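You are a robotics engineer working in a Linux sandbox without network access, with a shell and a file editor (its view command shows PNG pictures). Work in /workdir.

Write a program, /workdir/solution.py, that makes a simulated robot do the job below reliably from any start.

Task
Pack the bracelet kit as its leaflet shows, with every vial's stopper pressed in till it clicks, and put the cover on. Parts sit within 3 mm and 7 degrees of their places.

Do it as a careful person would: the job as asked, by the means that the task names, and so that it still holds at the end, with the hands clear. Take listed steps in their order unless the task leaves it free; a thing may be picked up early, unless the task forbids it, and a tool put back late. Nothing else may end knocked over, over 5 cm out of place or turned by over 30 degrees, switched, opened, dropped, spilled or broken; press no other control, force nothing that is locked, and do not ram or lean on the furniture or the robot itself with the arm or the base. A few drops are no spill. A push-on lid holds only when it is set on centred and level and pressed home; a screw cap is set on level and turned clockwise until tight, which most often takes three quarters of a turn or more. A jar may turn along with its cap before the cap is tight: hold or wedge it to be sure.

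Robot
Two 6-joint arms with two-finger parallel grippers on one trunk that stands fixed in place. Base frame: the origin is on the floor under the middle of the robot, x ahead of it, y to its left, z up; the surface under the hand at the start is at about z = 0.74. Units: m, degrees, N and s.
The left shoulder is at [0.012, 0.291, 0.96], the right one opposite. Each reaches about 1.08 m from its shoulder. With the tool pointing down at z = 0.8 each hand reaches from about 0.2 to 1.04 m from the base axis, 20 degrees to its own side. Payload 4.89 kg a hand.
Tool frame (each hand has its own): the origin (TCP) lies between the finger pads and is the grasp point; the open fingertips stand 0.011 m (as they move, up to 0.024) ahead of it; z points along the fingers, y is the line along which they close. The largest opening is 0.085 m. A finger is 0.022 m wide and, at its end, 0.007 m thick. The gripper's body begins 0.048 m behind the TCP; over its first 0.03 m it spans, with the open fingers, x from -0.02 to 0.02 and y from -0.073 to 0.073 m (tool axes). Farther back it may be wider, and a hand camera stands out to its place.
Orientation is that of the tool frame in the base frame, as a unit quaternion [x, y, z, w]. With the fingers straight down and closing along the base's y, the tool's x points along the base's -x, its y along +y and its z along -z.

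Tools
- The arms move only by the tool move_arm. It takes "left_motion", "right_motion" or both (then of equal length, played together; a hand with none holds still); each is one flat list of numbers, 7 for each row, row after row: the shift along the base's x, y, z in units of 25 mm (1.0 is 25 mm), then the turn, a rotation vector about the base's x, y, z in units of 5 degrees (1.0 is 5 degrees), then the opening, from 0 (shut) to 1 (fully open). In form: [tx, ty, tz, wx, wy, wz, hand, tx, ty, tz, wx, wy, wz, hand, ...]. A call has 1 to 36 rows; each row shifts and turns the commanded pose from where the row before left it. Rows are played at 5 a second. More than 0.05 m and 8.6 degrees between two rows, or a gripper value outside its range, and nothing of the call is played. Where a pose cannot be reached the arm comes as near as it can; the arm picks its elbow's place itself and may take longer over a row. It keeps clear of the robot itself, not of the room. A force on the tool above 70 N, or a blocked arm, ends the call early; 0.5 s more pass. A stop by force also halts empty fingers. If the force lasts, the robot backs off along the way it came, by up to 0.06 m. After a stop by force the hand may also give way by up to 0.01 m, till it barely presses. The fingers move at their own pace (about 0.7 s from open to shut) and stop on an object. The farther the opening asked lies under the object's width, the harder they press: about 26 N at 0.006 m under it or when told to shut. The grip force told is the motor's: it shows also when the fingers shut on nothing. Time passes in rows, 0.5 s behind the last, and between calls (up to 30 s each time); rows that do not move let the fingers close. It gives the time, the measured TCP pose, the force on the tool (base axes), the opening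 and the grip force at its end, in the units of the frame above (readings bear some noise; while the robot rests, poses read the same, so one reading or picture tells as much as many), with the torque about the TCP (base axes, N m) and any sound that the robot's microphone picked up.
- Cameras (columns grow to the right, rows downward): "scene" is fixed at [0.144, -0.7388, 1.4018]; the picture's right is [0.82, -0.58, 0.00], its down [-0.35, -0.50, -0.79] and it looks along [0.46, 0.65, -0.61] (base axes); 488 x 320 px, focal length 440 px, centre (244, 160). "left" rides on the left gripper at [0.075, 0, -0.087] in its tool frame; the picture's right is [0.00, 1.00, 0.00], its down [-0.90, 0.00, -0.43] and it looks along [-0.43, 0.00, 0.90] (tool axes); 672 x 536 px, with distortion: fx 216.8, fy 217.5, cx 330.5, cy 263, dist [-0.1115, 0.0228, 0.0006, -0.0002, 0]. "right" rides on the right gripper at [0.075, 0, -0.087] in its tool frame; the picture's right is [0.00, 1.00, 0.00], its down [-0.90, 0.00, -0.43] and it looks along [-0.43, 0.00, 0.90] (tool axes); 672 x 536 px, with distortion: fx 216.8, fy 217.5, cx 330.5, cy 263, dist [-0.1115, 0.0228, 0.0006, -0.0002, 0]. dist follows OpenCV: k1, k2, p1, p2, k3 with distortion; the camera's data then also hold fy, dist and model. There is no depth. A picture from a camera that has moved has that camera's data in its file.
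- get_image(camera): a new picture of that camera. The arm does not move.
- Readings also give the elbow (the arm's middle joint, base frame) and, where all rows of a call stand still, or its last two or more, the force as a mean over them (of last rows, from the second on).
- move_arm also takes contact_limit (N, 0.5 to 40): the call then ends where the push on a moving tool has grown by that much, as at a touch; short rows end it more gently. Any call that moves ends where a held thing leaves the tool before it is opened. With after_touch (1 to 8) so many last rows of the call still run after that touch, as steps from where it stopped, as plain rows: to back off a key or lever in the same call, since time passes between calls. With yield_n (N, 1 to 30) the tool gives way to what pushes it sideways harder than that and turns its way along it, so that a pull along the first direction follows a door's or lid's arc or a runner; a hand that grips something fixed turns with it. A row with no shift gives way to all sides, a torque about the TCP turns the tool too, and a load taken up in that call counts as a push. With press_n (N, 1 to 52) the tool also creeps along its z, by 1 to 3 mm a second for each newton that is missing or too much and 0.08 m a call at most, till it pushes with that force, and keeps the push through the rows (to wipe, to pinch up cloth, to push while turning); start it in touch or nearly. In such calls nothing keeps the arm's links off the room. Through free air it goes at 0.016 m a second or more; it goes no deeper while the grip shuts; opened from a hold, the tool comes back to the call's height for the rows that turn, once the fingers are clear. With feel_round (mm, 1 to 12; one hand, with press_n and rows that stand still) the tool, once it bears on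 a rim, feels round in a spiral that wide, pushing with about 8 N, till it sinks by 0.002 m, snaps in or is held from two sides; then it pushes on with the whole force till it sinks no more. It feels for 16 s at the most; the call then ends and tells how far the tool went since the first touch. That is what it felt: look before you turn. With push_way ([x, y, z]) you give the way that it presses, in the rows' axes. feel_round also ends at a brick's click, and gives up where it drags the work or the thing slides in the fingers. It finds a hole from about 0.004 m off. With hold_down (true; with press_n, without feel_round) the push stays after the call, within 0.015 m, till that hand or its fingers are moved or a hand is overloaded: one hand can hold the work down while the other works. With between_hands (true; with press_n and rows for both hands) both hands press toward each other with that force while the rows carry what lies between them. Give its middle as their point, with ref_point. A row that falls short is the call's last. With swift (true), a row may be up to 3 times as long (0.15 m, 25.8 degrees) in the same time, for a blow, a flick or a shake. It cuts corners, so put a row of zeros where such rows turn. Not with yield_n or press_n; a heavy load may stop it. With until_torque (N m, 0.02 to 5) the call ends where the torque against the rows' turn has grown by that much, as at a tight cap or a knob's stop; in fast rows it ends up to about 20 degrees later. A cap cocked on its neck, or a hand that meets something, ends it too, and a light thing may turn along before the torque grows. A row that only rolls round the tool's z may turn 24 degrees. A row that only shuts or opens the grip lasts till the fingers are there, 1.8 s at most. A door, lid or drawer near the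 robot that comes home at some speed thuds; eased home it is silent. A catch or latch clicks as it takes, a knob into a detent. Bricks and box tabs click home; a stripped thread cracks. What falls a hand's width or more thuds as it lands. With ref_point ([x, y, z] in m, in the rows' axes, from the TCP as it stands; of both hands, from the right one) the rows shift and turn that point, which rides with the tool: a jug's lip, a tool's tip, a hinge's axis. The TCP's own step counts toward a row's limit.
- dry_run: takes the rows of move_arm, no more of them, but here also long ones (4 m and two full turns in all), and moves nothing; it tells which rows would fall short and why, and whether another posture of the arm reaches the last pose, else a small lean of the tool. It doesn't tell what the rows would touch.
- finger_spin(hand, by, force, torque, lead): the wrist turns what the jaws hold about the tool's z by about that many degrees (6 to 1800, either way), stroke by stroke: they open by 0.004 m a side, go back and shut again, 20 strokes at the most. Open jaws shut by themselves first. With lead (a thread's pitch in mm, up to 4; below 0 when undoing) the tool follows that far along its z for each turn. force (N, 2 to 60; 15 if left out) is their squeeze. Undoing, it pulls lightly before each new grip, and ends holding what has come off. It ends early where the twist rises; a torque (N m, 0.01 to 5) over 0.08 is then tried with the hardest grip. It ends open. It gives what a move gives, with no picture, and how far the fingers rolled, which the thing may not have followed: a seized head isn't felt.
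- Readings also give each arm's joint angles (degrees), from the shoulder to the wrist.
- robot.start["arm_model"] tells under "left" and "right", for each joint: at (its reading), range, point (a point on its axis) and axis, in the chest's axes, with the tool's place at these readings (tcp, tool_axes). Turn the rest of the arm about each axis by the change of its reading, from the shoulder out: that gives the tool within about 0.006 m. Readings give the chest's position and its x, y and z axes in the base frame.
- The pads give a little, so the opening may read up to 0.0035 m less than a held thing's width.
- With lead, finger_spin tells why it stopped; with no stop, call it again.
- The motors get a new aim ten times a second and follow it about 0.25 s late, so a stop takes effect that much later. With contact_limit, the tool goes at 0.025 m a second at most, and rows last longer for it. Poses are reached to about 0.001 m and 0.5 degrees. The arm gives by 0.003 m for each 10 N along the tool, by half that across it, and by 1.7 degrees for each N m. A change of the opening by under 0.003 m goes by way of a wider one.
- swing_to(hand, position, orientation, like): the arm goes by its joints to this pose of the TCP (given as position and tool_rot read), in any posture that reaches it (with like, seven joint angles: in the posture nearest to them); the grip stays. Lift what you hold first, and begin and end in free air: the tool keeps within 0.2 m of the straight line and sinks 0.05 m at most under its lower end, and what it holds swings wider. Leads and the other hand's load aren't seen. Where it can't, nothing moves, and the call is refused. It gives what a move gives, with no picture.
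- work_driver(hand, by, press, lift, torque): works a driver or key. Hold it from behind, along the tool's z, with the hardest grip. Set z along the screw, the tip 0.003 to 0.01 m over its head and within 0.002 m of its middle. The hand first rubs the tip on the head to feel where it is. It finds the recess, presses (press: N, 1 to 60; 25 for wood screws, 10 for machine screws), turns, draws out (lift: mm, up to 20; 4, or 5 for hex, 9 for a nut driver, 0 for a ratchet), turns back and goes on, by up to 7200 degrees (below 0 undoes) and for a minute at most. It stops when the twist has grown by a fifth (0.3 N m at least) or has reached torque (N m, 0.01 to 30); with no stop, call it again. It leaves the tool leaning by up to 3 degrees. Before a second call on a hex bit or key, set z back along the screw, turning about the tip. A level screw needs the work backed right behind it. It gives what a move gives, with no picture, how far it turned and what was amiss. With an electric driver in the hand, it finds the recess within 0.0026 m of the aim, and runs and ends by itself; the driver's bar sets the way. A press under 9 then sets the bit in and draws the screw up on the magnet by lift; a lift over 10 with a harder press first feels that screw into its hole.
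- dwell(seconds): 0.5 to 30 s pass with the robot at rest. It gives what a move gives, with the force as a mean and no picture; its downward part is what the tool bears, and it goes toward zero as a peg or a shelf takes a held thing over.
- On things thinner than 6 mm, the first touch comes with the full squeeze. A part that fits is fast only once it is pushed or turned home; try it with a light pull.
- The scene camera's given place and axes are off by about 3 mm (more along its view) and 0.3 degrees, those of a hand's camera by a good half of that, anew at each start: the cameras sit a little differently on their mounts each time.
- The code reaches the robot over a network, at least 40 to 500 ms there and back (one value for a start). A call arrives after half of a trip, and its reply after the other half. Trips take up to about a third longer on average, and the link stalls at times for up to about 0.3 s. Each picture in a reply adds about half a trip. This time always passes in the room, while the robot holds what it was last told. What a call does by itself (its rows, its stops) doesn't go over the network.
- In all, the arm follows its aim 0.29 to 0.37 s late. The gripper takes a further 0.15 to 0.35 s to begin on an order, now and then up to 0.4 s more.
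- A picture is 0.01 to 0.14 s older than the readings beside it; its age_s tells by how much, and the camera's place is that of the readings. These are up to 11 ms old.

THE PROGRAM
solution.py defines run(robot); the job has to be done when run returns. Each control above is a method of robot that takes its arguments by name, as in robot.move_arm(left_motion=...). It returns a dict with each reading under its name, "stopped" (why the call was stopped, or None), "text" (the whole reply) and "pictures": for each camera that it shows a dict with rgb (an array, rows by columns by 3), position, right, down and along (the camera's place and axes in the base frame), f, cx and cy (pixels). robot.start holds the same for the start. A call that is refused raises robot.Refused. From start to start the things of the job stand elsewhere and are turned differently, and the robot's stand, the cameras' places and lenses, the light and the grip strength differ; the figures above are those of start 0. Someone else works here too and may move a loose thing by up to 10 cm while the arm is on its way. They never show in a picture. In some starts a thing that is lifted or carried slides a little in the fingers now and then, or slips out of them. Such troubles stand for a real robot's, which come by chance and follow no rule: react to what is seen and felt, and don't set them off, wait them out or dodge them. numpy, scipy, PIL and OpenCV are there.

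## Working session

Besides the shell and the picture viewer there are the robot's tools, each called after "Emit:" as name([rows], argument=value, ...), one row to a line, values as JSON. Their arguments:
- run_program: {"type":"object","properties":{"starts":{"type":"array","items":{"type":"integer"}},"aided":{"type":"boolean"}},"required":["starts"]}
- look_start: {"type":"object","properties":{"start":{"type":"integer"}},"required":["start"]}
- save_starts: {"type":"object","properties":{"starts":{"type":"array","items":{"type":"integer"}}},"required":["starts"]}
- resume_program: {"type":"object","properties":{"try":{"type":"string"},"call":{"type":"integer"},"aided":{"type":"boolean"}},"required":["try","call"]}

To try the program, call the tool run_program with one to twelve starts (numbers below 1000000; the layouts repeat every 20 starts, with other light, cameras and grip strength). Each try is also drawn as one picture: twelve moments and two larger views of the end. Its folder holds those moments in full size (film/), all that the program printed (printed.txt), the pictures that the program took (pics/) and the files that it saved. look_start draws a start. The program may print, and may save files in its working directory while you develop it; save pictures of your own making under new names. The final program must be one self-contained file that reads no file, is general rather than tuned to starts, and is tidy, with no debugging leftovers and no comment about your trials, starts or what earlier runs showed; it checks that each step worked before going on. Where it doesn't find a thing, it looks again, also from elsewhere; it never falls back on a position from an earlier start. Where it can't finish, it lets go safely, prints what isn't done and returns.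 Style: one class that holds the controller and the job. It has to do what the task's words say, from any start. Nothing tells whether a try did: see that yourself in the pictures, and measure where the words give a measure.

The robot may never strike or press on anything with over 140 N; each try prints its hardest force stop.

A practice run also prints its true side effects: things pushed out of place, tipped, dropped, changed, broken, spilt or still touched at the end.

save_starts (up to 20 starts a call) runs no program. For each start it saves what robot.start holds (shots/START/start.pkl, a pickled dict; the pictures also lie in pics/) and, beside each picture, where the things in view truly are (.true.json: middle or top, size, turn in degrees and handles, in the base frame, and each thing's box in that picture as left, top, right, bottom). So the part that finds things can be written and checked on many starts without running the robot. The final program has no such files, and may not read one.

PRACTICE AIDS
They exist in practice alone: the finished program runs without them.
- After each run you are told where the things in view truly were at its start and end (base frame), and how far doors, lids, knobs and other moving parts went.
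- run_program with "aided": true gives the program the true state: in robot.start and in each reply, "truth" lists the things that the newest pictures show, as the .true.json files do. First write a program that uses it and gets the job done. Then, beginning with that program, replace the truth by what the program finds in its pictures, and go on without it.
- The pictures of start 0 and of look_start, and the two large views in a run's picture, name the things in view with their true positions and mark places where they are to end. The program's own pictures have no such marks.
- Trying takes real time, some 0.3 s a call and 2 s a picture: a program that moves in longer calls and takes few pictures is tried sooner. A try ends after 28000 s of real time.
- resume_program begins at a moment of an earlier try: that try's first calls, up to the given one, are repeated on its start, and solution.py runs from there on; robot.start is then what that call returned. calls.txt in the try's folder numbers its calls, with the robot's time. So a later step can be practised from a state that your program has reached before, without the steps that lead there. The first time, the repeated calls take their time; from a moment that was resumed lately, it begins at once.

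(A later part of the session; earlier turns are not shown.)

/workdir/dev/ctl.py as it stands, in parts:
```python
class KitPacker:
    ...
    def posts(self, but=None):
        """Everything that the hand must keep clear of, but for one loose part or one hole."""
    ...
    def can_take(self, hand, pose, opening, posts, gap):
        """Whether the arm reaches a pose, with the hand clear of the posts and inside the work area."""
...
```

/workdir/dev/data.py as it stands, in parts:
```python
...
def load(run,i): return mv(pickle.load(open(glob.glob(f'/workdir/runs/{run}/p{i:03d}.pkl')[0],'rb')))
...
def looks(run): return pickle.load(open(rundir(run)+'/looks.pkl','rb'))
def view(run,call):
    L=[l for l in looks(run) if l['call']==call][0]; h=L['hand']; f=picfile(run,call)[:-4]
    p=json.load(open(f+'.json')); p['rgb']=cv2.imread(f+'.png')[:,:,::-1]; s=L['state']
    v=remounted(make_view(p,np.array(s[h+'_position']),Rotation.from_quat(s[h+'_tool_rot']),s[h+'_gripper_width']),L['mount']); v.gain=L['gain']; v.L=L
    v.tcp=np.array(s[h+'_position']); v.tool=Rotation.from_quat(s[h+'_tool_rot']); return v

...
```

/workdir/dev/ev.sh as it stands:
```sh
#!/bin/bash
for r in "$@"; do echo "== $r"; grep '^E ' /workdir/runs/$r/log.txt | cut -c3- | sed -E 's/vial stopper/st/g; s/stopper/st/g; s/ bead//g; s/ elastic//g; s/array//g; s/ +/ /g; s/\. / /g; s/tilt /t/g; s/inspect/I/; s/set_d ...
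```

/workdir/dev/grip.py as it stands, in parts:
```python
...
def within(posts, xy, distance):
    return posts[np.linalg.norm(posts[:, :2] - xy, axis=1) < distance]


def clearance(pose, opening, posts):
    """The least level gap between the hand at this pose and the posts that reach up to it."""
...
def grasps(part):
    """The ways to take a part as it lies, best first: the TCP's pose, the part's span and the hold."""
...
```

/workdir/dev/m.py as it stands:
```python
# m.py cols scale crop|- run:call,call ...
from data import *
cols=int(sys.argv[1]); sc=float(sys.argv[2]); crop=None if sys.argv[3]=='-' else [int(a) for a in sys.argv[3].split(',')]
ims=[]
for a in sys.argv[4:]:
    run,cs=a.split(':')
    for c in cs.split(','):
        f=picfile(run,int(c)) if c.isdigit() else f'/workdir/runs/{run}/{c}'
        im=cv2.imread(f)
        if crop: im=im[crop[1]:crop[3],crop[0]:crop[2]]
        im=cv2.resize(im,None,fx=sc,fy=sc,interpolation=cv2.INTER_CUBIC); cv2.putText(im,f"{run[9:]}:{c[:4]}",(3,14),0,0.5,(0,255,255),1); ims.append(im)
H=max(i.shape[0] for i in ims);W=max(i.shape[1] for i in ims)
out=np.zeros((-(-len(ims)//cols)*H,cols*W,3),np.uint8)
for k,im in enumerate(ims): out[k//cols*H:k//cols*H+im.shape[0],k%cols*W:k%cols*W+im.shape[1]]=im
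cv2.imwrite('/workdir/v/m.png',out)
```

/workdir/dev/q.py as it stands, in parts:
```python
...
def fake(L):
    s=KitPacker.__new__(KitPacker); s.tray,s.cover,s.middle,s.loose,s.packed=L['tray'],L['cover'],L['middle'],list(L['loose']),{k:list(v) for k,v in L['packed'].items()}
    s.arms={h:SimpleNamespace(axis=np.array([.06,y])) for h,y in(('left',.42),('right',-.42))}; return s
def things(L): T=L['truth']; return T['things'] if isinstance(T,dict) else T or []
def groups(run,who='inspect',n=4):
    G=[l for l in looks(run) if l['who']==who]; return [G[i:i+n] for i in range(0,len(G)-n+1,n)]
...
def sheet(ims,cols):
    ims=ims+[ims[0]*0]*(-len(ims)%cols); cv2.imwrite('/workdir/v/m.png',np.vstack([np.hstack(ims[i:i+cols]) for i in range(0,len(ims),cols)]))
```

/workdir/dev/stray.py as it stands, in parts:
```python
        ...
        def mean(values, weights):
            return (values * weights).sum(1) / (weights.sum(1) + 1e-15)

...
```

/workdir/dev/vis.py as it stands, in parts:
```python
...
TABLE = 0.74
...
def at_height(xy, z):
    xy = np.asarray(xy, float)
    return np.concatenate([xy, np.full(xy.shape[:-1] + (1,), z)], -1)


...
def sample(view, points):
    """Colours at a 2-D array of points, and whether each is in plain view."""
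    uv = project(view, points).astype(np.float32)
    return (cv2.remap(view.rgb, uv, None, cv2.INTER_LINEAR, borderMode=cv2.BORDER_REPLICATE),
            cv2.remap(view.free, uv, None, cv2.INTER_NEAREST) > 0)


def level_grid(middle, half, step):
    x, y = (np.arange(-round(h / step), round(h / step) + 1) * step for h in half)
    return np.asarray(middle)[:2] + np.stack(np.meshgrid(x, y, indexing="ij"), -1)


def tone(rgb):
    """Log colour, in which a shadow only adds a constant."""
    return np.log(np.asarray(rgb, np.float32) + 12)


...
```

Emit:
run_program(starts=[8,15,17,5])

```text
start 8: the program ran to its end; ended at 942 s after 380 calls; force stops 0; side effects: none; picture: runs/021_start8/film.png
truly, at the start (base frame, m): kit tray middle [0.499, -0.042, 0.75], turned 74.0 degrees; red bead vial middle [0.466, -0.188, 0.763], turned -90.0 degrees; orange bead vial middle [0.61, 0.289, 0.763], turned 92.0 degrees; yellow bead vial middle [0.484, -0.268, 0.763], turned -144.0 degrees; green bead vial middle [0.375, 0.21, 0.763], turned -22.0 degrees; teal bead vial middle [0.697, 0.204, 0.763], turned -11.0 degrees; blue bead vial middle [0.666, -0.122, 0.763], turned 164.0 degrees; purple bead vial middle [0.446, 0.133, 0.763], turned 8.0 degrees; pink bead vial middle [0.388, -0.17, 0.763], turned 137.0 degrees; black elastic reel middle [0.365, 0.029, 0.755], turned 151.0 degrees; white elastic reel middle [0.679, 0.283, 0.755], turned -55.0 degrees; clasp tin middle [0.46, 0.277, 0.748], turned 99.0 degrees; kit cover middle [0.642, 0.033, 0.783], turned -90.0 degrees; vial stopper middle [0.552, 0.273, 0.748], turned -131.0 degrees; vial stopper middle [0.551, 0.156, 0.748], turned -122.0 degrees; vial stopper middle [0.433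, 0.183, 0.748], turned 86.0 degrees
truly, at the end (base frame, m): kit tray middle [0.504, -0.047, 0.75], turned 71.0 degrees; kit cover middle [0.505, -0.047, 0.787], turned -108.0 degrees; dark stopper stand middle [0.55, -0.558, 0.766], turned -90.0 degrees; stopper knob middle [0.448, -0.411, 0.757], turned 90.0 degrees; stopper knob middle [0.503, -0.411, 0.757], turned 90.0 degrees; round blue stone middle [0.525, 0.432, 0.746], turned -90.0 degrees; square orange stone middle [0.59, 0.488, 0.746], turned -125.0 degrees; bottle stopper middle [0.665, -0.506, 0.807], turned -90.0 degrees; bottle stopper middle [0.665, -0.558, 0.807], turned -90.0 degrees; gold disc bead middle [0.448, -0.355, 0.754], turned -90.0 degrees; white ball bead middle [0.503, -0.355, 0.756], turned -90.0 degrees; bead board middle [0.53, -0.383, 0.747], turned -90.0 degrees; oval teal stone middle [0.59, 0.432, 0.746], turned -20.0 degrees; white ball bead middle [0.558, -0.355, 0.756], turned -90.0 degrees; gold disc bead middle [0.613, -0.411, 0.754], turned -90.0 degrees; pale stock block middle [0.665, -0.558, 0.766], turned -90.0 degrees
The kit is packed and covered.

start 15: the program ran to its end; ended at 1728 s after 610 calls; force stops 0; side effects: vial bung7 on the floor; picture: runs/021_start15/film.png
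truly, at the start (base frame, m): kit tray middle [0.637, 0.09, 0.75], turned -92.0 degrees; red bead vial middle [0.709, -0.151, 0.763], turned -2.0 degrees; orange bead vial middle [0.518, 0.248, 0.763], turned -93.0 degrees; yellow bead vial middle [0.751, -0.072, 0.763], turned -104.0 degrees; green bead vial middle [0.467, 0.173, 0.763], turned -113.0 degrees; teal bead vial middle [0.491, 0.349, 0.763], turned -157.0 degrees; blue bead vial middle [0.506, -0.022, 0.763], turned -147.0 degrees; purple bead vial middle [0.776, 0.243, 0.763], turned 164.0 degrees; pink bead vial middle [0.527, 0.06, 0.763], turned 88.0 degrees; black elastic reel middle [0.752, -0.202, 0.755], turned -15.0 degrees; white elastic reel middle [0.525, 0.139, 0.755], turned -151.0 degrees; clasp tin middle [0.663, 0.289, 0.748], turned -33.0 degrees; kit cover middle [0.776, 0.084, 0.783], turned -89.0 degrees; vial stopper middle [0.708, 0.375, 0.748], turned 161.0 degrees; vial stopper middle [0.712, 0.279, 0.748], turned -170.0 degrees; vial stopper middle [0.565, 0.324, 0.748], turned 114.0 degrees
truly, at the end (base frame, m): kit tray middle [0.645, 0.084, 0.75], turned -93.0 degrees; red bead vial middle [0.672, 0.167, 0.768], turned -3.0 degrees; orange bead vial middle [0.67, 0.129, 0.768], turned -150.0 degrees; yellow bead vial middle [0.668, 0.091, 0.768], turned -50.0 degrees; green bead vial middle [0.665, 0.053, 0.768], turned -60.0 degrees; teal bead vial middle [0.63, 0.169, 0.768], turned -158.0 degrees; blue bead vial middle [0.627, 0.131, 0.768], turned -103.0 degrees; purple bead vial middle [0.625, 0.093, 0.768], turned -152.0 degrees; pink bead vial middle [0.623, 0.055, 0.768], turned 133.0 degrees; black elastic reel middle [0.752, -0.202, 0.755], turned -15.0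 degrees; white elastic reel middle [0.525, 0.139, 0.755], turned -151.0 degrees; clasp tin middle [0.663, 0.289, 0.748], turned -33.0 degrees; kit cover middle [0.776, 0.084, 0.783], turned -89.0 degrees; vial stopper middle [0.625, 0.093, 0.793], turned -150.0 degrees; vial stopper middle [0.67, 0.129, 0.793], turned -120.0 degrees; vial stopper middle [0.672, 0.167, 0.793], turned 114.0 degrees
Stopped: the stopper for the pink hole could not be found or put in. Not done: stopper (pink hole), white (white hole), black (black hole), tin (black hole), cover.

start 17: the program ran to its end; ended at 3361 s after 1346 calls; force stops 0; side effects: none; picture: runs/021_start17/film.png
truly, at the start (base frame, m): kit tray middle [0.541, 0.098, 0.75], turned -113.0 degrees; red bead vial middle [0.421, -0.044, 0.763], turned -179.0 degrees; orange bead vial middle [0.666, 0.354, 0.763], turned 112.0 degrees; yellow bead vial middle [0.544, -0.093, 0.763], turned -102.0 degrees; green bead vial middle [0.508, 0.284, 0.763], turned -95.0 degrees; teal bead vial middle [0.549, 0.344, 0.763], turned 107.0 degrees; blue bead vial middle [0.755, -0.099, 0.763], turned 22.0 degrees; purple bead vial middle [0.413, 0.354, 0.763], turned 31.0 degrees; pink bead vial middle [0.453, -0.175, 0.763], turned 20.0 degrees; black elastic reel middle [0.66, -0.116, 0.755], turned -107.0 degrees; white elastic reel middle [0.674, 0.303, 0.755], turned -6.0 degrees; clasp tin middle [0.743, 0.316, 0.748], turned -3.0 degrees; kit cover middle [0.716, 0.085, 0.783], turned -92.0 degrees; vial stopper middle [0.411, 0.198, 0.748], turned -167.0 degrees; vial stopper middle [0.728, 0.232, 0.748], turned 177.0 degrees; vial stopper middle [0.559, 0.289, 0.748], turned 21.0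 degrees
truly, at the end (base frame, m): kit tray middle [0.545, 0.101, 0.75], turned -113.0 degrees; red bead vial middle [0.598, 0.17, 0.768], turned -179.0 degrees; orange bead vial middle [0.583, 0.136, 0.768], turned 142.0 degrees; yellow bead vial middle [0.568, 0.101, 0.768], turned -71.0 degrees; green bead vial middle [0.553, 0.066, 0.768], turned -65.0 degrees; teal bead vial middle [0.558, 0.187, 0.768], turned 105.0 degrees; blue bead vial middle [0.544, 0.153, 0.768], turned 48.0 degrees; purple bead vial middle [0.529, 0.117, 0.768], turned 58.0 degrees; pink bead vial middle [0.514, 0.082, 0.768], turned 45.0 degrees; black elastic reel middle [0.536, 0.027, 0.76], turned -171.0 degrees; white elastic reel middle [0.497, 0.043, 0.76], turned 24.0 degrees; clasp tin middle [0.748, 0.209, 0.748], turned 8.0 degrees; kit cover middle [0.716, 0.085, 0.783], turned -92.0 degrees; vial stopper middle [0.529, 0.117, 0.793], turned -142.0 degrees; vial stopper middle [0.568, 0.101, 0.793], turned 177.0 degrees; vial stopper middle [0.598, 0.17, 0.793], turned 21.0 degrees
Stopped: the tin for the black hole could not be found or put in. Not done: tin (black hole), cover.

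start 5: the program ran to its end; ended at 712 s after 315 calls; force stops 0; side effects: none; picture: runs/021_start5/film.png
truly, at the start (base frame, m): kit tray middle [0.53, -0.006, 0.75], turned -92.0 degrees; red bead vial middle [0.537, -0.299, 0.763], turned 146.0 degrees; orange bead vial middle [0.628, 0.158, 0.763], turned 154.0 degrees; yellow bead vial middle [0.606, -0.273, 0.763], turned 40.0 degrees; green bead vial middle [0.712, 0.216, 0.763], turned -85.0 degrees; teal bead vial middle [0.485, 0.18, 0.763], turned 62.0 degrees; blue bead vial middle [0.44, 0.131, 0.763], turned -97.0 degrees; purple bead vial middle [0.45, 0.067, 0.763], turned 168.0 degrees; pink bead vial middle [0.414, -0.158, 0.763], turned -172.0 degrees; black elastic reel middle [0.563, -0.224, 0.755], turned 0.0 degrees; white elastic reel middle [0.403, -0.018, 0.755], turned -163.0 degrees; clasp tin middle [0.69, 0.146, 0.748], turned 159.0 degrees; kit cover middle [0.67, -0.049, 0.783], turned -93.0 degrees; vial stopper middle [0.389, 0.224, 0.748], turned 106.0 degrees; vial stopper middle [0.354, -0.002, 0.748], turned -163.0 degrees; vial stopper middle [0.507, -0.17, 0.748], turned 127.0 degrees
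truly, at the end (base frame, m): kit tray middle [0.532, -0.003, 0.75], turned -92.0 degrees; red bead vial middle [0.556, 0.081, 0.768], turned 147.0 degrees; orange bead vial middle [0.554, 0.043, 0.768], turned -151.0 degrees; yellow bead vial middle [0.554, 0.006, 0.768], turned -15.0 degrees; teal bead vial middle [0.513, 0.083, 0.768], turned 62.0 degrees; blue bead vial middle [0.512, 0.045, 0.768], turned -147.0 degrees; purple bead vial middle [0.512, 0.007, 0.768], turned 119.0 degrees; pink bead vial middle [0.511, -0.031, 0.768], turned 143.0 degrees; black elastic reel middle [0.551, -0.075, 0.76], turned -44.0 degrees; white elastic reel middle [0.509, -0.075, 0.76], turned -113.0 degrees; clasp tin middle [0.551, -0.075, 0.783], turned -155.0 degrees; kit cover middle [0.532, -0.004, 0.787], turned -91.0 degrees; vial stopper middle [0.554, 0.043, 0.793], turned 51.0 degrees; vial stopper middle [0.513, 0.083, 0.793], turned -167.0 degrees; vial stopper middle [0.512, 0.045, 0.793], turned 77.0 degrees; vial stopper middle [0.556, 0.081, 0.793], turned 88.0 degrees
The kit is packed and covered.
```

```bash
cd /workdir; W=150 dev/ev.sh 021_start8 021_start15 021_start17 021_start5 | sed 's/TRUE None//'
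```

```text
== 021_start8

survey #35 19 new [] ODD 
FAIL #226 pick right st 647 -192 748.5 t0/0 s0.71
survey #243 6 new [' st 608 -226 748.5 t0/0 s0.72'] ODD 
I #255  st 608 -226 748.8 t0/0 s0.52 
FAIL #343 place_cover 
survey #360 0 new [] ODD 
end feels 4 calls 380 pics 124 t 942.1 cpu 33
== 021_start15

survey #35 19 new [] ODD 
FAIL #249 pick right st 518 -197 748.5 t0/0 s0.68
survey #266 4 new [' st 471 -159 748.5 t0/0 s0.68'] ODD 
I #278  st 471 -159 748.2 t0/0 s0.49 
STOP #286 stopped in row 12 left hand: the held thing left the tool; the commanded pose is now the measured 
FAIL #286 go 
FAIL #288 place pink
survey #306 3 new [] ODD 
FS st  st 678 103 813.5 t0/180 s0.07 st 624 153 813.7 t6/0 s0.06 st 620 116 815.5 t16/47 s0.06 st 634 73 752.7 t101/57 s0.05
I #318  st 670 108 814.0 t4/-29 s0.08 
FAIL #318 stand_up  st 678 103 813.5 t0/180 s0.07
I #330  st 628 148 813.1 t0/0 s0.07 
FAIL #330 stand_up  st 624 153 813.7 t6/0 s0.06
I #342  st 612 129 815.8 t68/-179 s0.08 
FAIL #342 stand_up  st 620 116 815.5 t16/47 s0.06
survey #360 3 new [] ODD 
FS st  st 414 -342 751.1 t24/104 s0.18 st 939 -0 752.8 t47/159 s0.09 st 411 -42 750.6 t56/81 s0.09 st 666 75 813.5 t0/-180 s0.07
I #371  st 404 -333 751.9 t91/1 s0.03 
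FAIL #371 stand_up  st 414 -342 751.1 t24/104 s0.18
I #383  st 924 -3 752.8 t47/153 s0.08 
FAIL #383 stand_up  st 939 -0 752.8 t47/159 s0.09
I #395  st 400 -38 749.4 t172/154 s0.01 
FAIL #395 stand_up  st 411 -42 750.6 t56/81 s0.09
survey #413 3 new [] ODD 
FS st  st 623 114 813.5 t0/-180 s0.14 st 624 149 814.7 t9/-27 s0.12 st 623 78 814.3 t6/130 s0.12 st 704 19 750.2 t74/178 s0.06
I #424  st 626 110 813.5 t0/0 s0.07 
FAIL #424 stand_up  st 623 114 813.5 t0/-180 s0.14
I #436  st 628 148 813.5 t0/0 s0.07 
FAIL #436 stand_up  st 624 149 814.7 t9/-27 s0.12
I #448  st 609 91 814.1 t106/12 s0.12 
FAIL #448 stand_up  st 623 78 814.3 t6/130 s0.12
survey #466 3 new [] ODD 
FS st  st 413 -273 751.0 t47/86 s0.18 st 409 35 750.8 t46/41 s0.09 st 707 125 795.5 t56/1 s0.08 st 412 -110 750.9 t68/79 s0.07
I #477  st 402 -274 751.4 t48/128 s0.02 
FAIL #477 stand_up  st 413 -273 751.0 t47/86 s0.18
I #489  st 400 43 751.2 t88/4 s0.03 
FAIL #489 stand_up  st 409 35 750.8 t46/41 s0.09
I #501  st 712 132 795.3 t51/-3 s0.07 
FAIL #501 stand_up  st 707 125 795.5 t56/1 s0.08
survey #519 3 new [] ODD 
FS st  st 687 80 760.1 t49/-144 s0.16 st 672 67 814.1 t4/-166 s0.07 st 711 154 750.3 t27/-6 s0.07 st 709 117 750.4 t29/17 s0.07
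I #531  st 705 81 757.6 t43/58 s0.04 
FAIL #531 stand_up  st 687 80 760.1 t49/-144 s0.16
I #543  st 667 69 813.5 t0/0 s0.09 
FAIL #543 stand_up  st 672 67 814.1 t4/-166 s0.07
I #555  st 711 157 751.1 t28/32 s0.09 
FAIL #555 stand_up  st 711 154 750.3 t27/-6 s0.07
survey #573 3 new [] ODD 
FS st  st 677 103 813.5 t0/180 s0.07 st 624 153 812.4 t9/-0 s0.07 st 922 581 751.2 t51/-71 s0.05 st 708 76 750.5 t30/22 s0.05
I #585  st 671 108 813.8 t2/-82 s0.08 
FAIL #585 stand_up  st 677 103 813.5 t0/180 s0.07
I #597  st 627 147 810.9 t0/0 s0.07 
FAIL #597 stand_up  st 624 153 812.4 t9/-0 s0.07
I #609  st 917 586 749.8 t68/26 s0.11 
FAIL #609 stand_up  st 922 581 751.2 t51/-71 s0.05
end feels 3 calls 610 pics 216 t 1728.3 cpu 139
== 021_start17

survey #35 19 new [] ODD 
STOP #163 stopped in row 9 left hand: the held thing left the tool; the commanded pose is now the measured o
FAIL #163 go 
FAIL #165 place orange
survey #183 10 new [' st 450 -96 748.5 t0/0 s0.75'] ODD 
I #194  st 451 -97 748.4 t7/-179 s0.46 
STOP #327 stopped in row 10 left hand: the held thing left the tool; the commanded pose is now the measured 
FAIL #327 go 
FAIL #329 place black
survey #347 0 new [] ODD 
FS tin  tin 747 209 748.3 t180/0 s0.14 tin 491 39 802.8 t140/113 s0.11 tin 542 27 783.3 t177/127 s0.11 tin 488 6 814.9 t90/61 s0.10
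I #359  tin 748 210 747.5 t180/0 s0.16 
FAIL #359 take  tin 748 210 747.5 t180/0 s0.16
FAIL #359 stand_up  tin 747 209 748.3 t180/0 s0.14
I #371  tin 482 42 812.4 t180/0 s0.15 
FAIL #376 grip left{kind=tin colour=None middle=[ 0 0 17.4] axis=[469.5 0 882.9] width=0.0300} | T None
I #388  tin 483 42 811.2 t157/-16 s0.15 
FAIL #394 grip left{kind=tin colour=None middle=[ 0 0 17.4] axis=[559.6 0 828.7] width=0.0300} | T None
I #407  tin 482 43 811.4 t170/-11 s0.15 
FAIL #413 grip left{kind=tin colour=None middle=[ 0 0 17.4] axis=[598.7 0 801 ] width=0.0300} | T None
I #426  tin 483 43 810.6 t155/-18 s0.15 
FAIL #432 grip left{kind=tin colour=None middle=[ 0 0 17.4] axis=[582.4 0 812.9] width=0.0300} | T None
I #445  tin 482 43 813.5 t161/-9 s0.15 
FAIL #451 grip left{kind=tin colour=None middle=[ 0 0 17.4] axis=[505.2 0 863 ] width=0.0300} | T None
I #464  tin 485 43 801.1 t180/0 s0.15 
FAIL #469 grip left{kind=tin colour=None middle=[ 0 0 17.4] axis=[469.5 0 882.9] width=0.0300} | T None
FAIL #469 stand_up  tin 491 39 802.8 t140/113 s0.11
I #481  tin 532 27 784.4 t172/-21 s0.07 
FAIL #481 stand_up  tin 542 27 783.3 t177/127 s0.11
survey #499 0 new [] ODD 
FS tin  tin 497 44 801.1 t180/0 s0.16 tin 748 210 747.6 t180/180 s0.15 tin 539 160 816.3 t90/-125 s0.09 tin 527 129 817.1 t90/25 s0.09
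I #511  tin 488 43 796.8 t123/18 s0.14 
FAIL #516 grip left{kind=tin colour=None middle=[ 0 0 19.4] axis=[-945.8 -0 324.7] width=0.0300} | T None
I #528  tin 487 43 796.3 t179/129 s0.14 
FAIL #533 grip left{kind=tin colour=None middle=[ 0 0 17.4] axis=[484.2 0 874.9] width=0.0300} | T None
I #545  tin 486 43 798.1 t180/0 s0.14 
FAIL #550 grip left{kind=tin colour=None middle=[ 0 0 17.4] axis=[469.5 0 882.9] width=0.0300} | T None
I #562  tin 487 43 796.7 t180/0 s0.15 
FAIL #567 grip left{kind=tin colour=None middle=[ 0 0 17.4] axis=[469.5 0 882.9] width=0.0300} | T None
I #579  tin 486 43 797.1 t180/-180 s0.15 
FAIL #584 grip left{kind=tin colour=None middle=[ 0 0 17.4] axis=[469.5 0 882.9] width=0.0300} | T None
I #596  tin 486 43 797.2 t180/-0 s0.14 
FAIL #601 grip left{kind=tin colour=None middle=[ 0 0 17.4] axis=[469.5 0 882.9] width=0.0300} | T None
FAIL #601 stand_up  tin 497 44 801.1 t180/0 s0.16
I #613  tin 747 210 747.5 t180/0 s0.15 
FAIL #613 take  tin 747 210 747.5 t180/0 s0.15
FAIL #613 stand_up  tin 748 210 747.6 t180/180 s0.15
I #625  tin 535 155 815.0 t90/-86 s0.07 
FAIL #625 stand_up  tin 539 160 816.3 t90/-125 s0.09
survey #643 0 new [] ODD 
FS tin  tin 365 302 755.4 t100/-174 s0.12 tin 361 140 755.4 t78/180 s0.10 tin 750 213 756.5 t101/-90 s0.10 tin 502 40 783.4 t178/9 s0.09
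I #655  tin 349 304 755.6 t90/-171 s0.07 
FAIL #655 stand_up  tin 365 302 755.4 t100/-174 s0.12
I #667  tin 357 142 754.9 t90/-173 s0.04 
FAIL #667 stand_up  tin 361 140 755.4 t78/180 s0.10
I #679  tin 748 211 748.3 t180/-0 s0.16 
FAIL #679 take  tin 748 211 748.3 t180/-0 s0.16
FAIL #679 stand_up  tin 750 213 756.5 t101/-90 s0.10
survey #697 0 new [] ODD 
FS tin  tin 497 40 785.8 t172/85 s0.19 tin 747 210 747.5 t180/-0 s0.13 tin 540 147 815.0 t90/2 s0.08 tin 512 90 817.3 t90/32 s0.08
I #709  tin 488 42 794.7 t123/-15 s0.14 
FAIL #714 grip left{kind=tin colour=None middle=[-2.5 0 19.4] axis=[-943.1 -0 332.5] width=0.0300} | T None
I #726  tin 487 43 795.8 t180/-180 s0.15 
FAIL #731 grip left{kind=tin colour=None middle=[ 0 0 17.4] axis=[469.5 0 882.9] width=0.0300} | T None
I #743  tin 486 43 797.5 t177/-151 s0.15 
FAIL #748 grip left{kind=tin colour=None middle=[ 0 0 17.4] axis=[513.4 -0 858.2] width=0.0300} | T None
I #760  tin 486 43 797.0 t180/0 s0.15 
FAIL #765 grip left{kind=tin colour=None middle=[ 0 0 17.4] axis=[469.5 0 882.9] width=0.0300} | T None
I #777  tin 486 43 796.1 t178/-135 s0.14 
FAIL #782 grip left{kind=tin colour=None middle=[ 0 0 17.4] axis=[494.7 -0 869.1] width=0.0300} | T None
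I #794  tin 486 43 797.0 t178/139 s0.14 
FAIL #799 grip left{kind=tin colour=None middle=[ 0 0 17.4] axis=[499.4 0 866.4] width=0.0300} | T None
FAIL #799 stand_up  tin 497 40 785.8 t172/85 s0.19
I #811  tin 748 210 747.8 t179/33 s0.17 
FAIL #811 take  tin 748 210 747.8 t179/33 s0.17
FAIL #811 stand_up  tin 747 210 747.5 t180/-0 s0.13
I #823  tin 535 153 815.3 t88/97 s0.07 
FAIL #823 stand_up  tin 540 147 815.0 t90/2 s0.08
survey #841 0 new [] ODD 
FS tin  tin 747 210 747.5 t180/0 s0.15 tin 747 210 747.5 t180/0 s0.11 tin 500 44 785.4 t168/-157 s0.10 tin 761 143 822.1 t127/176 s0.10
I #853  tin 747 210 747.7 t180/180 s0.15 
FAIL #853 take  tin 747 210 747.7 t180/180 s0.15
FAIL #853 stand_up  tin 747 210 747.5 t180/0 s0.15
I #865  tin 747 210 747.5 t180/0 s0.16 
FAIL #865 take  tin 747 210 747.5 t180/0 s0.16
FAIL #865 stand_up  tin 747 210 747.5 t180/0 s0.11
I #877  tin 489 43 795.2 t122/18 s0.15 
FAIL #882 grip left{kind=tin colour=None middle=[ 0 0 19.4] axis=[-951.2 -0 308.6] width=0.0300} | T None
I #894  tin 486 43 796.6 t177/171 s0.15 
FAIL #899 grip left{kind=tin colour=None middle=[ 0 0 17.4] axis=[519.7 0 854.3] width=0.0300} | T None
I #911  tin 487 43 795.3 t180/0 s0.15 
FAIL #916 grip left{kind=tin colour=None middle=[ 0 0 17.4] axis=[469.5 0 882.9] width=0.0300} | T None
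I #928  tin 486 43 798.1 t180/0 s0.15 
FAIL #933 grip left{kind=tin colour=None middle=[ 0 0 17.4] axis=[469.5 0 882.9] width=0.0300} | T None
I #945  tin 486 43 796.9 t177/-151 s0.15 
FAIL #950 grip left{kind=tin colour=None middle=[ 0 0 17.4] axis=[513.4 -0 858.2] width=0.0300} | T None
I #962  tin 486 43 798.7 t176/-173 s0.14 
FAIL #967 grip left{kind=tin colour=None middle=[ 0 0 17.4] axis=[536.8 -0 843.7] width=0.0300} | T None
FAIL #967 stand_up  tin 500 44 785.4 t168/-157 s0.10
survey #985 0 new [] ODD 
FS tin  tin 747 210 747.5 t180/0 s0.12 tin 490 41 801.0 t140/133 s0.12 tin 542 27 783.5 t176/156 s0.11 tin 487 5 816.2 t90/66 s0.11
I #997  tin 748 210 747.5 t180/180 s0.16 
FAIL #997 take  tin 748 210 747.5 t180/180 s0.16
FAIL #997 stand_up  tin 747 210 747.5 t180/0 s0.12
I #1009  tin 487 42 797.7 t180/-180 s0.14 
FAIL #1014 grip left{kind=tin colour=None middle=[ 0 0 17.4] axis=[469.5 0 882.9] width=0.0300} | T None
I #1026  tin 487 43 796.5 t180/0 s0.15 
FAIL #1031 grip left{kind=tin colour=None middle=[ 0 0 17.4] axis=[469.5 0 882.9] width=0.0300} | T None
I #1043  tin 483 44 808.6 t168/24 s0.17 
FAIL #1049 grip left{kind=tin colour=None middle=[ 0 0 17.4] axis=[444.8 0 895.6] width=0.0300} | T None
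I #1062  tin 485 43 802.1 t180/0 s0.14 
FAIL #1067 grip left{kind=tin colour=None middle=[ 0 0 17.4] axis=[469.5 0 882.9] width=0.0300} | T None
I #1079  tin 486 43 798.2 t180/-180 s0.15 
FAIL #1084 grip left{kind=tin colour=None middle=[ 0 0 17.4] axis=[469.5 0 882.9] width=0.0300} | T None
I #1096  tin 486 43 797.9 t180/0 s0.14 
FAIL #1101 grip left{kind=tin colour=None middle=[ 0 0 17.4] axis=[469.5 0 882.9] width=0.0300} | T None
FAIL #1101 stand_up  tin 490 41 801.0 t140/133 s0.12
I #1113  tin 533 27 783.1 t178/-69 s0.07 
FAIL #1113 stand_up  tin 542 27 783.5 t176/156 s0.11
survey #1131 0 new [] ODD 
FS tin  tin 748 211 748.8 t180/0 s0.16 tin 497 42 785.0 t170/69 s0.13 tin 495 79 819.0 t90/-145 s0.10 tin 544 29 782.9 t178/-135 s0.09
I #1143  tin 748 210 747.5 t180/0 s0.16 
FAIL #1143 take  tin 748 210 747.5 t180/0 s0.16
FAIL #1143 stand_up  tin 748 211 748.8 t180/0 s0.16
I #1155  tin 489 43 789.8 t165/141 s0.14 
FAIL #1160 grip left{kind=tin colour=None middle=[-5 0 15.4] axis=[451.2 0 892.4] width=0.0300} | T None
I #1172  tin 487 43 796.1 t180/-0 s0.14 
FAIL #1177 grip left{kind=tin colour=None middle=[ 0 0 17.4] axis=[469.5 0 882.9] width=0.0300} | T None
I #1189  tin 486 43 797.5 t180/0 s0.15 
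FAIL #1194 grip left{kind=tin colour=None middle=[ 0 0 17.4] axis=[469.5 0 882.9] width=0.0300} | T None
I #1206  tin 486 43 797.7 t178/-175 s0.15 
FAIL #1211 grip left{kind=tin colour=None middle=[ 0 0 17.4] axis=[498.4 -0 866.9] width=0.0300} | T None
I #1223  tin 486 43 797.9 t180/-180 s0.15 
FAIL #1228 grip left{kind=tin colour=None middle=[ 0 0 17.4] axis=[469.5 0 882.9] width=0.0300} | T None
I #1240  tin 486 43 798.0 t177/-151 s0.14 
FAIL #1245 grip left{kind=tin colour=None middle=[ 0 0 17.4] axis=[513.4 -0 858.2] width=0.0300} | T None
FAIL #1245 stand_up  tin 497 42 785.0 t170/69 s0.13
I #1254  tin 496 80 814.7 t90/-95 s0.10 
FAIL #1258 grip left{kind=tin colour=None middle=[-7.5 0 17.4] axis=[ 882.9 -0 -469.5] width=0.0300} | T None
I #1270  tin 496 81 814.2 t90/86 s0.09 
FAIL #1276 grip left{kind=tin colour=None middle=[-5 0 21.4] axis=[ 882.9 0 -469.5] width=0.0300} | T None
I #1288  tin 497 81 813.1 t90/-94 s0.10 
FAIL #1293 grip left{kind=tin colour=None middle=[-7.5 0 19.4] axis=[ 882.9 0 -469.5] width=0.0300} | T None
I #1305  tin 497 81 813.1 t90/-95 s0.10 
FAIL #1310 grip left{kind=tin colour=None middle=[-7.5 0 19.4] axis=[ 882.9 0 -469.5] width=0.0300} | T None
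I #1322  tin 497 81 813.4 t91/85 s0.09 
FAIL #1328 grip left{kind=tin colour=None middle=[-5 0 21.4] axis=[ 891.5 0 -453 ] width=0.0300} | T None
I #1340  tin 498 81 815.5 t86/-92 s0.10 
FAIL #1345 grip left{kind=tin colour=None middle=[-7.5 0 17.4] axis=[ 849.2 0 -528.1] width=0.0300} | T None
FAIL #1345 stand_up  tin 495 79 819.0 t90/-145 s0.10
end feels 1 calls 1346 pics 388 t 3361.3 cpu 242
== 021_start5

survey #35 19 new [] ODD 
end feels 4 calls 315 pics 98 t 711.8 cpu 19
```

```bash
cd /workdir; ls shots/17 shots/17/pics; python3 - <<'E'
import json,glob,numpy as np
for s in range(20):
    T={}
    for f in glob.glob(f'/workdir/shots/{s}/pics/*.true.json'):
        d=json.load(open(f)); d=d['things'] if isinstance(d,dict) else d
        for t in d: T[t['name']]=t
    if s==17: print(list(T)); print([t for n,t in T.items() if 'leaf' in n])
    tr=np.array(T['kit tray']['centre'][:2]); L=[t for n,t in T.items() if 'leaf' in n]
    P=np.array([t['centre'][:2] for n,t in T.items() if n.split()[-1] in('vial','reel','tin') ])
    print(s,tr,'parts dx',(P-tr).min(0).round(2),(P-tr).max(0).round(2),'cover',(np.array(T['kit cover']['centre'][:2])-tr).round(2),[( (np.array(t['centre'])-[*tr,0]).round(2)) for t in L])
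E
```

```text
shots/17:
pics
start.pkl

shots/17/pics:
000_left.json
000_left.png
000_left.true.json
000_right.json
000_right.png
000_right.true.json
000_scene.json
000_scene.png
000_scene.true.json
0 [ 0.523 -0.07 ] parts dx [-0.15 -0.24] [0.18 0.28] cover [ 0.17 -0.01] []
1 [0.697 0.117] parts dx [-0.15 -0.29] [0.12 0.23] cover [ 0.11 -0.03] []
2 [0.63  0.044] parts dx [-0.16 -0.29] [0.1  0.26] cover [ 0.12 -0.01] []
3 [ 0.539 -0.009] parts dx [-0.17 -0.3 ] [0.21 0.27] cover [ 0.14 -0.  ] []
4 [0.575 0.09 ] parts dx [-0.18 -0.25] [0.16 0.26] cover [0.16 0.06] []
5 [ 0.53  -0.006] parts dx [-0.13 -0.29] [0.18 0.22] cover [ 0.14 -0.04] []
6 [ 0.625 -0.06 ] parts dx [-0.18 -0.33] [0.18 0.23] cover [ 0.16 -0.01] []
7 [ 0.527 -0.037] parts dx [-0.16 -0.33] [0.14 0.21] cover [ 0.14 -0.05] []
8 [ 0.499 -0.042] parts dx [-0.13 -0.23] [0.2  0.33] cover [0.14 0.08] []
9 [0.525 0.14 ] parts dx [-0.16 -0.32] [0.14 0.27] cover [0.14 0.01] []
10 [0.527 0.088] parts dx [-0.13 -0.28] [0.17 0.26] cover [ 0.14 -0.02] []
11 [ 0.525 -0.035] parts dx [-0.14 -0.34] [0.16 0.25] cover [ 0.17 -0.03] []
12 [ 0.584 -0.051] parts dx [-0.17 -0.24] [0.16 0.23] cover [ 0.16 -0.04] []
13 [0.577 0.142] parts dx [-0.16 -0.28] [0.17 0.26] cover [ 0.15 -0.02] []
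14 [ 0.628 -0.162] parts dx [-0.16 -0.15] [0.21 0.31] cover [0.14 0.08] []
15 [0.637 0.09 ] parts dx [-0.17 -0.29] [0.14 0.26] cover [ 0.14 -0.01] []
16 [0.675 0.09 ] parts dx [-0.14 -0.24] [0.16 0.25] cover [0.14 0.02] []
['kit tray', 'red bead vial', 'orange bead vial', 'yellow bead vial', 'green bead vial', 'teal bead vial', 'blue bead vial', 'purple bead vial', 'pink bead vial', 'black elastic reel', 'white elastic reel', 'clasp tin', 'kit cover', 'vial stopper']
[]
17 [0.541 0.098] parts dx [-0.13 -0.27] [0.21 0.26] cover [ 0.17 -0.01] []
18 [ 0.525 -0.01 ] parts dx [-0.18 -0.21] [0.18 0.28] cover [0.13 0.03] []
19 [0.59  0.088] parts dx [-0.17 -0.34] [0.15 0.22] cover [ 0.13 -0.05] []
```

```bash
cd /workdir/dev && python3 m.py 2 0.9 - 021_start17:$(python3 -c "
from q import *
G=groups('021_start17','survey',8)[2]; print(','.join(str(G[i]['call']) for i in (2,3)))") 021_start15:$(python3 -c "
from q import *
G=groups('021_start15','survey',8)[2]; print(','.join(str(G[i]['call']) for i in (0,3)))")
```

```text
(no output)
```

View /workdir/v/m.png

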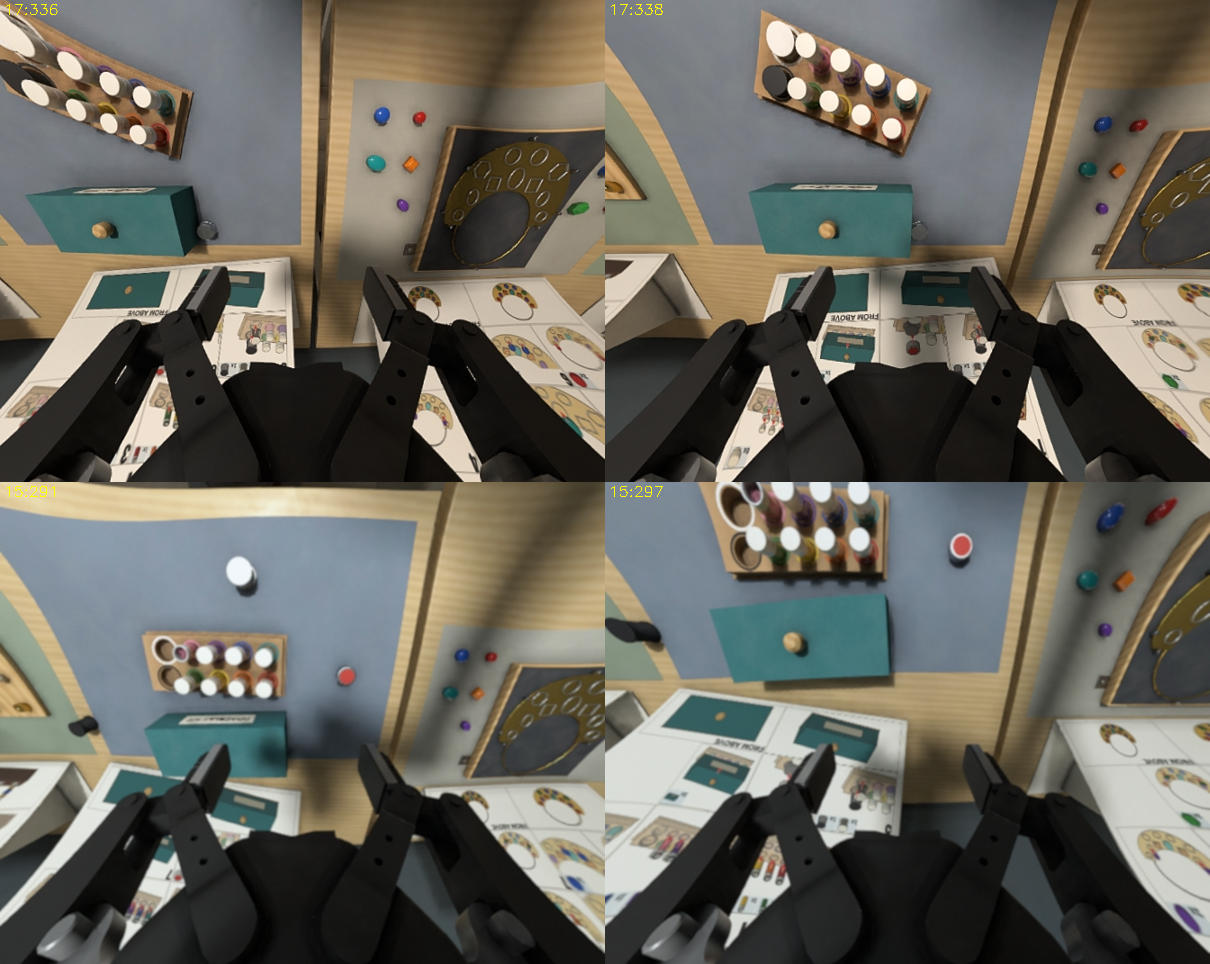

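```bash
cd /workdir/dev && cat > q9.py <<'E'
from q import *
import glob,os
done=set(); ims=[]
for r in sorted(glob.glob('/workdir/runs/0[12][0-9]_start*'))[::-1]:
    run=os.path.basename(r); n=int(run[9:])%20
    if n in done: continue
    try: G=groups(run,'survey',8)[0]; nxt=[l for l in looks(run) if l['call']>G[-1]['call']][0]
    except Exception: continue
    done.add(n); tr=nxt['tray'][:2]; v=view(run,G[3]['call']); v2=view(run,G[7]['call'])
    g=level_grid(tr+(0.05,0),(0.32,0.5),.004); P=at_height(g,TABLE); a,sa=sample(v,P); b,sb=sample(v2,P)
    left=(np.linalg.norm(g-v.origin[:2],axis=-1)<np.linalg.norm(g-v2.origin[:2],axis=-1))&sa|~sb
    im=np.where(left[...,None],a,b).astype(np.uint8)[::-1,::-1,::-1].copy()
    X=max(t['centre'][0]+(.047 if 'cover' in t['name'] else .011) for l in G for t in things(l)) if things(G[0]) else max([p.xy[0]+.011 for p in nxt['loose']]+[nxt['cover'][0]+.047])
    for x,c in ((tr[0]+.2,(0,0,255)),(X,(0,255,0))):
        y=int((tr[0]+.37-x)/.004); cv2.line(im,(60,y),(190,y),c,1)
    cv2.putText(im,str(n),(3,150),0,.5,(0,255,255),1); ims.append(im)
sheet(ims,5)
E
python3 q9.py
```

```text
(no output)
```

View /workdir/v/m.png

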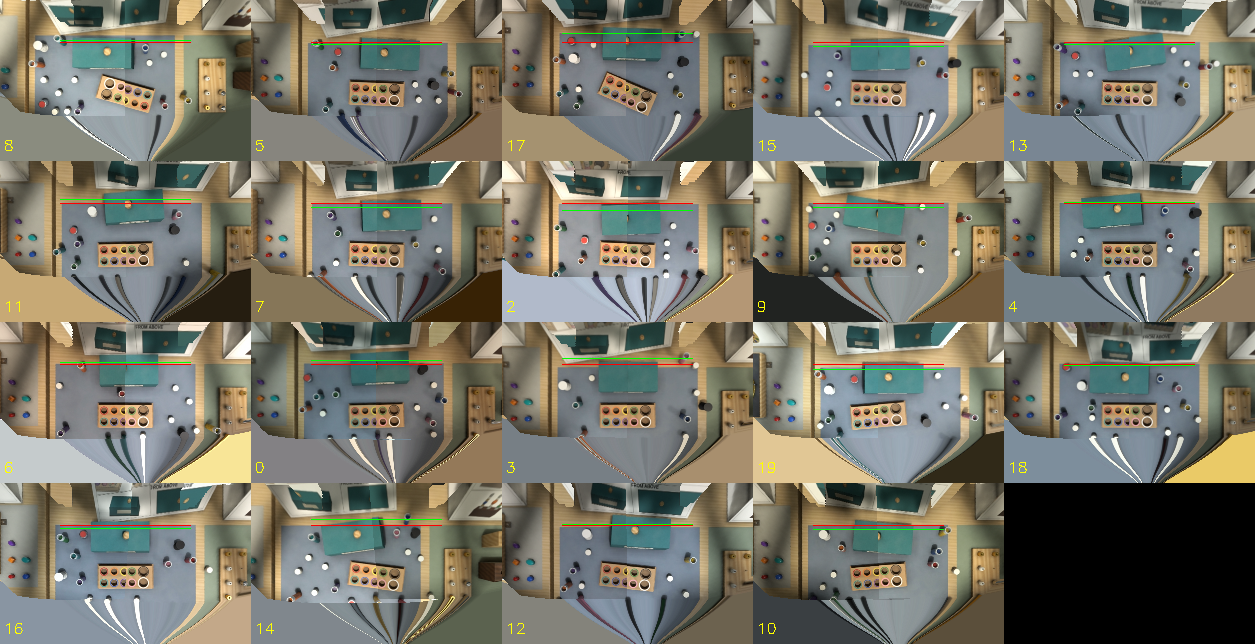

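```bash
cd /workdir/dev && cat > q10.py <<'E'
from q import *
from scipy.optimize import minimize
for run in ('021_start17','021_start8','014_start3','021_start15','014_start2'):
    G=groups(run,'survey',8)[0]; tr=[l for l in looks(run) if l['call']>G[-1]['call']][0]['tray'][:2]; V=[view(run,G[i]['call']) for i in (0,2,3,4,6,7)]
    def cost(p):
        x0,a,sl=p; u,h=np.meshgrid(np.arange(-.17,.17,.003),np.arange(.01,.12,.003)); P=np.stack([tr[0]+x0+a*u+sl*h,tr[1]+u,TABLE+h],-1)
        S=[sample(v,P) for v in V]; tot=n=0
        for i in range(6):
            for j in range(i):
                m=S[i][1]&S[j][1]
                if m.sum()>300: A,B=[(lambda g:g-cv2.GaussianBlur(g,(0,0),4))(tone(S[k][0]).mean(-1))[m] for k in (i,j)]; tot+=np.corrcoef(A,B)[0,1]*m.sum(); n+=m.sum()
        return -tot/(n+2000)
    best=min(((cost(p),p) for p in product(np.arange(.2,.33,.012),np.arange(-.2,.21,.1),(0.2,.4,.6,.8,1.1,1.5))))
    r=minimize(cost,best[1],method='Nelder-Mead'); print(run,r.x.round(3),r.fun.round(2),flush=True)
E
timeout 500 python3 q10.py; cat > q11.py <<'E'
from q import *
L=[l for l in looks('021_start17') if l['call']==359][0]; S=fake(L); part=L['fit']; posts=S.posts(); O=grasps(part); print(len(O))
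seen=set()
for pose,span,hold in O:
    k=tuple(np.degrees(pose[3:]).round())
    if k in seen: continue
    seen.add(k); c=clearance(pose,span+.006,within(posts,pose[:2],.35))
    if c>0.0005: print(k,'clear %.1f'%(c*1e3),'ok w/o posts',S.can_take('left',pose,span+.006,np.array([(0,0,0,0.)]),0))
E
python3 q11.py
```

```text
021_start17 [ 0.281 -0.095  0.569] -0.74
021_start8 [ 0.257 -0.12   0.562] -0.77
014_start3 [ 0.241 -0.167  0.572] -0.83
021_start15 [0.251 0.171 0.583] -0.79
014_start2 [0.211 0.    0.568] -0.78
4368
(np.float64(-90.0), np.float64(28.0)) clear 2.4 ok w/o posts False
(np.float64(90.0), np.float64(-14.0)) clear 1.1 ok w/o posts False
(np.float64(-90.0), np.float64(14.0)) clear 1.1 ok w/o posts False
```

```bash
cd /workdir; awk '/> pick_cover/{p=1} p' runs/021_start8/log.txt | grep -v "go \|go(" | awk '/< place_cover/{print;n++; next} n==0|| /> pick_cover/{q=1} n==0||(q&&/fit_cover|contact|feel|pick_cover/)' | cut -c1-230 | sed 's/ \+/ /g' | head -24;  grep -A22 "> place_cover" runs/021_start5/log.txt | grep "fit_cover\|contact\|feel" | cut -c1-200| sed 's/ \+/ /g'
```

```text
 > pick_cover () #335
 #336 t825 left [715.6 32.8 930.2] err [-0. 0.8 0.2] rot [0.23 0.11 0.14] yaw -0 pitch 0 F [0.1, 0.0, -0.2] M [-0.03, 0.07, 0.02] w 0.038 
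 pic #337 left pick_cover
 fit_cover ([ 640.6 32.6 1535.9],0.8040) -> ([ 641.5 32.8 1561.7],[1000. 1000. 1000. 1000.])
 #338 t828 left [641.3 32.2 873. ] err [-0.2 -0.6 1. ] rot [ 0.23 -0. 0.18] yaw -1 pitch 0 F [-0.7, 0.6, 0.3] M [0.02, 0.02, 0.0] w 0.038 
 #339 t832 left [640.9 32.6 832.5] err [-0.6 -0.2 0.5] rot [0.23 0.11 0.17] yaw -1 pitch -0 F [0.5, -0.5, 0.1] M [-0.02, 0.0, 0.03] w 0.038 {'contact_limit': 5} 
 pic #340 left pick_cover
 fit_cover ([ 641.5 32.8 1561.7],0.8040) -> ([ 641.5 32.9 1564.7],[800. 950. 950. 200.])
 > grip (left,{kind=cover colour=None middle=[ 0. 0. 92.5] axis=[ -0. -0. -1000.] width=0.0220}) #340
 #341 t834 left [640.9 32.6 832.6] err [-0.6 -0.2 0.6] rot [ 0.23 -0. 0.17] yaw -1 pitch -0 F [0.0, -0.4, -0.2] M [0.02, 0.0, -0.04] w 0.022 
 < grip True
 < pick_cover True
 > place_cover () #341
 #342 t836 left [641.7 33.5 922.4] err [ 0.2 0.7 -1.1] rot [ 0.23 -0. 0.17] yaw -1 pitch -0 F [-0.2, 0.4, -0.9] M [0.0, 0.03, 0.0] w 0.0003 
 #343 t838 left [641.7 33.7 922.5] err [ 0.2 0.9 -0.9] rot [ 0.22 -0. 0.16] yaw -1 pitch -0 F [1.1, 0.0, -0.4] M [-0.01, 0.0, -0.02] w 0.0381 
 < place_cover False
 fit_cover ([ 632. 35.5 1605.7],0.8040) -> ([ 630.3 34.9 1569.3],[1000. 1000. 625. 925.])
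 > pick_cover () #363
 pic #365 left pick_cover
 fit_cover ([ 630.3 34.9 1535.9],0.8040) -> ([ 631.1 35. 1569.8],[1000. 1000. 975. 1000.])
 #367 t896 left [630.6 34.7 831.4] err [-0.4 -0.3 -0.6] rot [-0.11 0.1 0.17] yaw -0 pitch -0 F [0.2, -0.3, 0.3] M [-0.01, 0.03, -0.01] w 0.0379 {'contact_limit': 5} 
 pic #368 left pick_cover
 fit_cover ([ 631.1 35. 1569.8],0.8040) -> ([ 631.3 35.1 1572.6],[575. 950. 850. 100.])
 < pick_cover True
 fit_cover ([ 628. -5.3 1532.8],0.8950) -> ([ 627.9 -2.3 1537.7],[ 0. 975. 950. 75.])
 #309 t681 right [530. -2.2 850.9] err [ 0.5 -0.4 0. ] rot [-0. -0.21 -0.08] yaw -2 pitch 0 F [0.1, 0.4, 0.0] M [-0.06, -0.04, -0.01] w 0.0219 {'contact_limit': 6} ["stopped in row 15 (right h
 #310 t700 right [532.6 -3.8 834.8] err [ 3.1 -2. -16.1] rot [0. 0.25 0.15] yaw -2 pitch 0 F [-0.4, 2.8, 2.6] M [0.08, 0.0, -0.07] w 0.0219 {'press_n': 6, 'feel_round': 3} ['the right tool we
```

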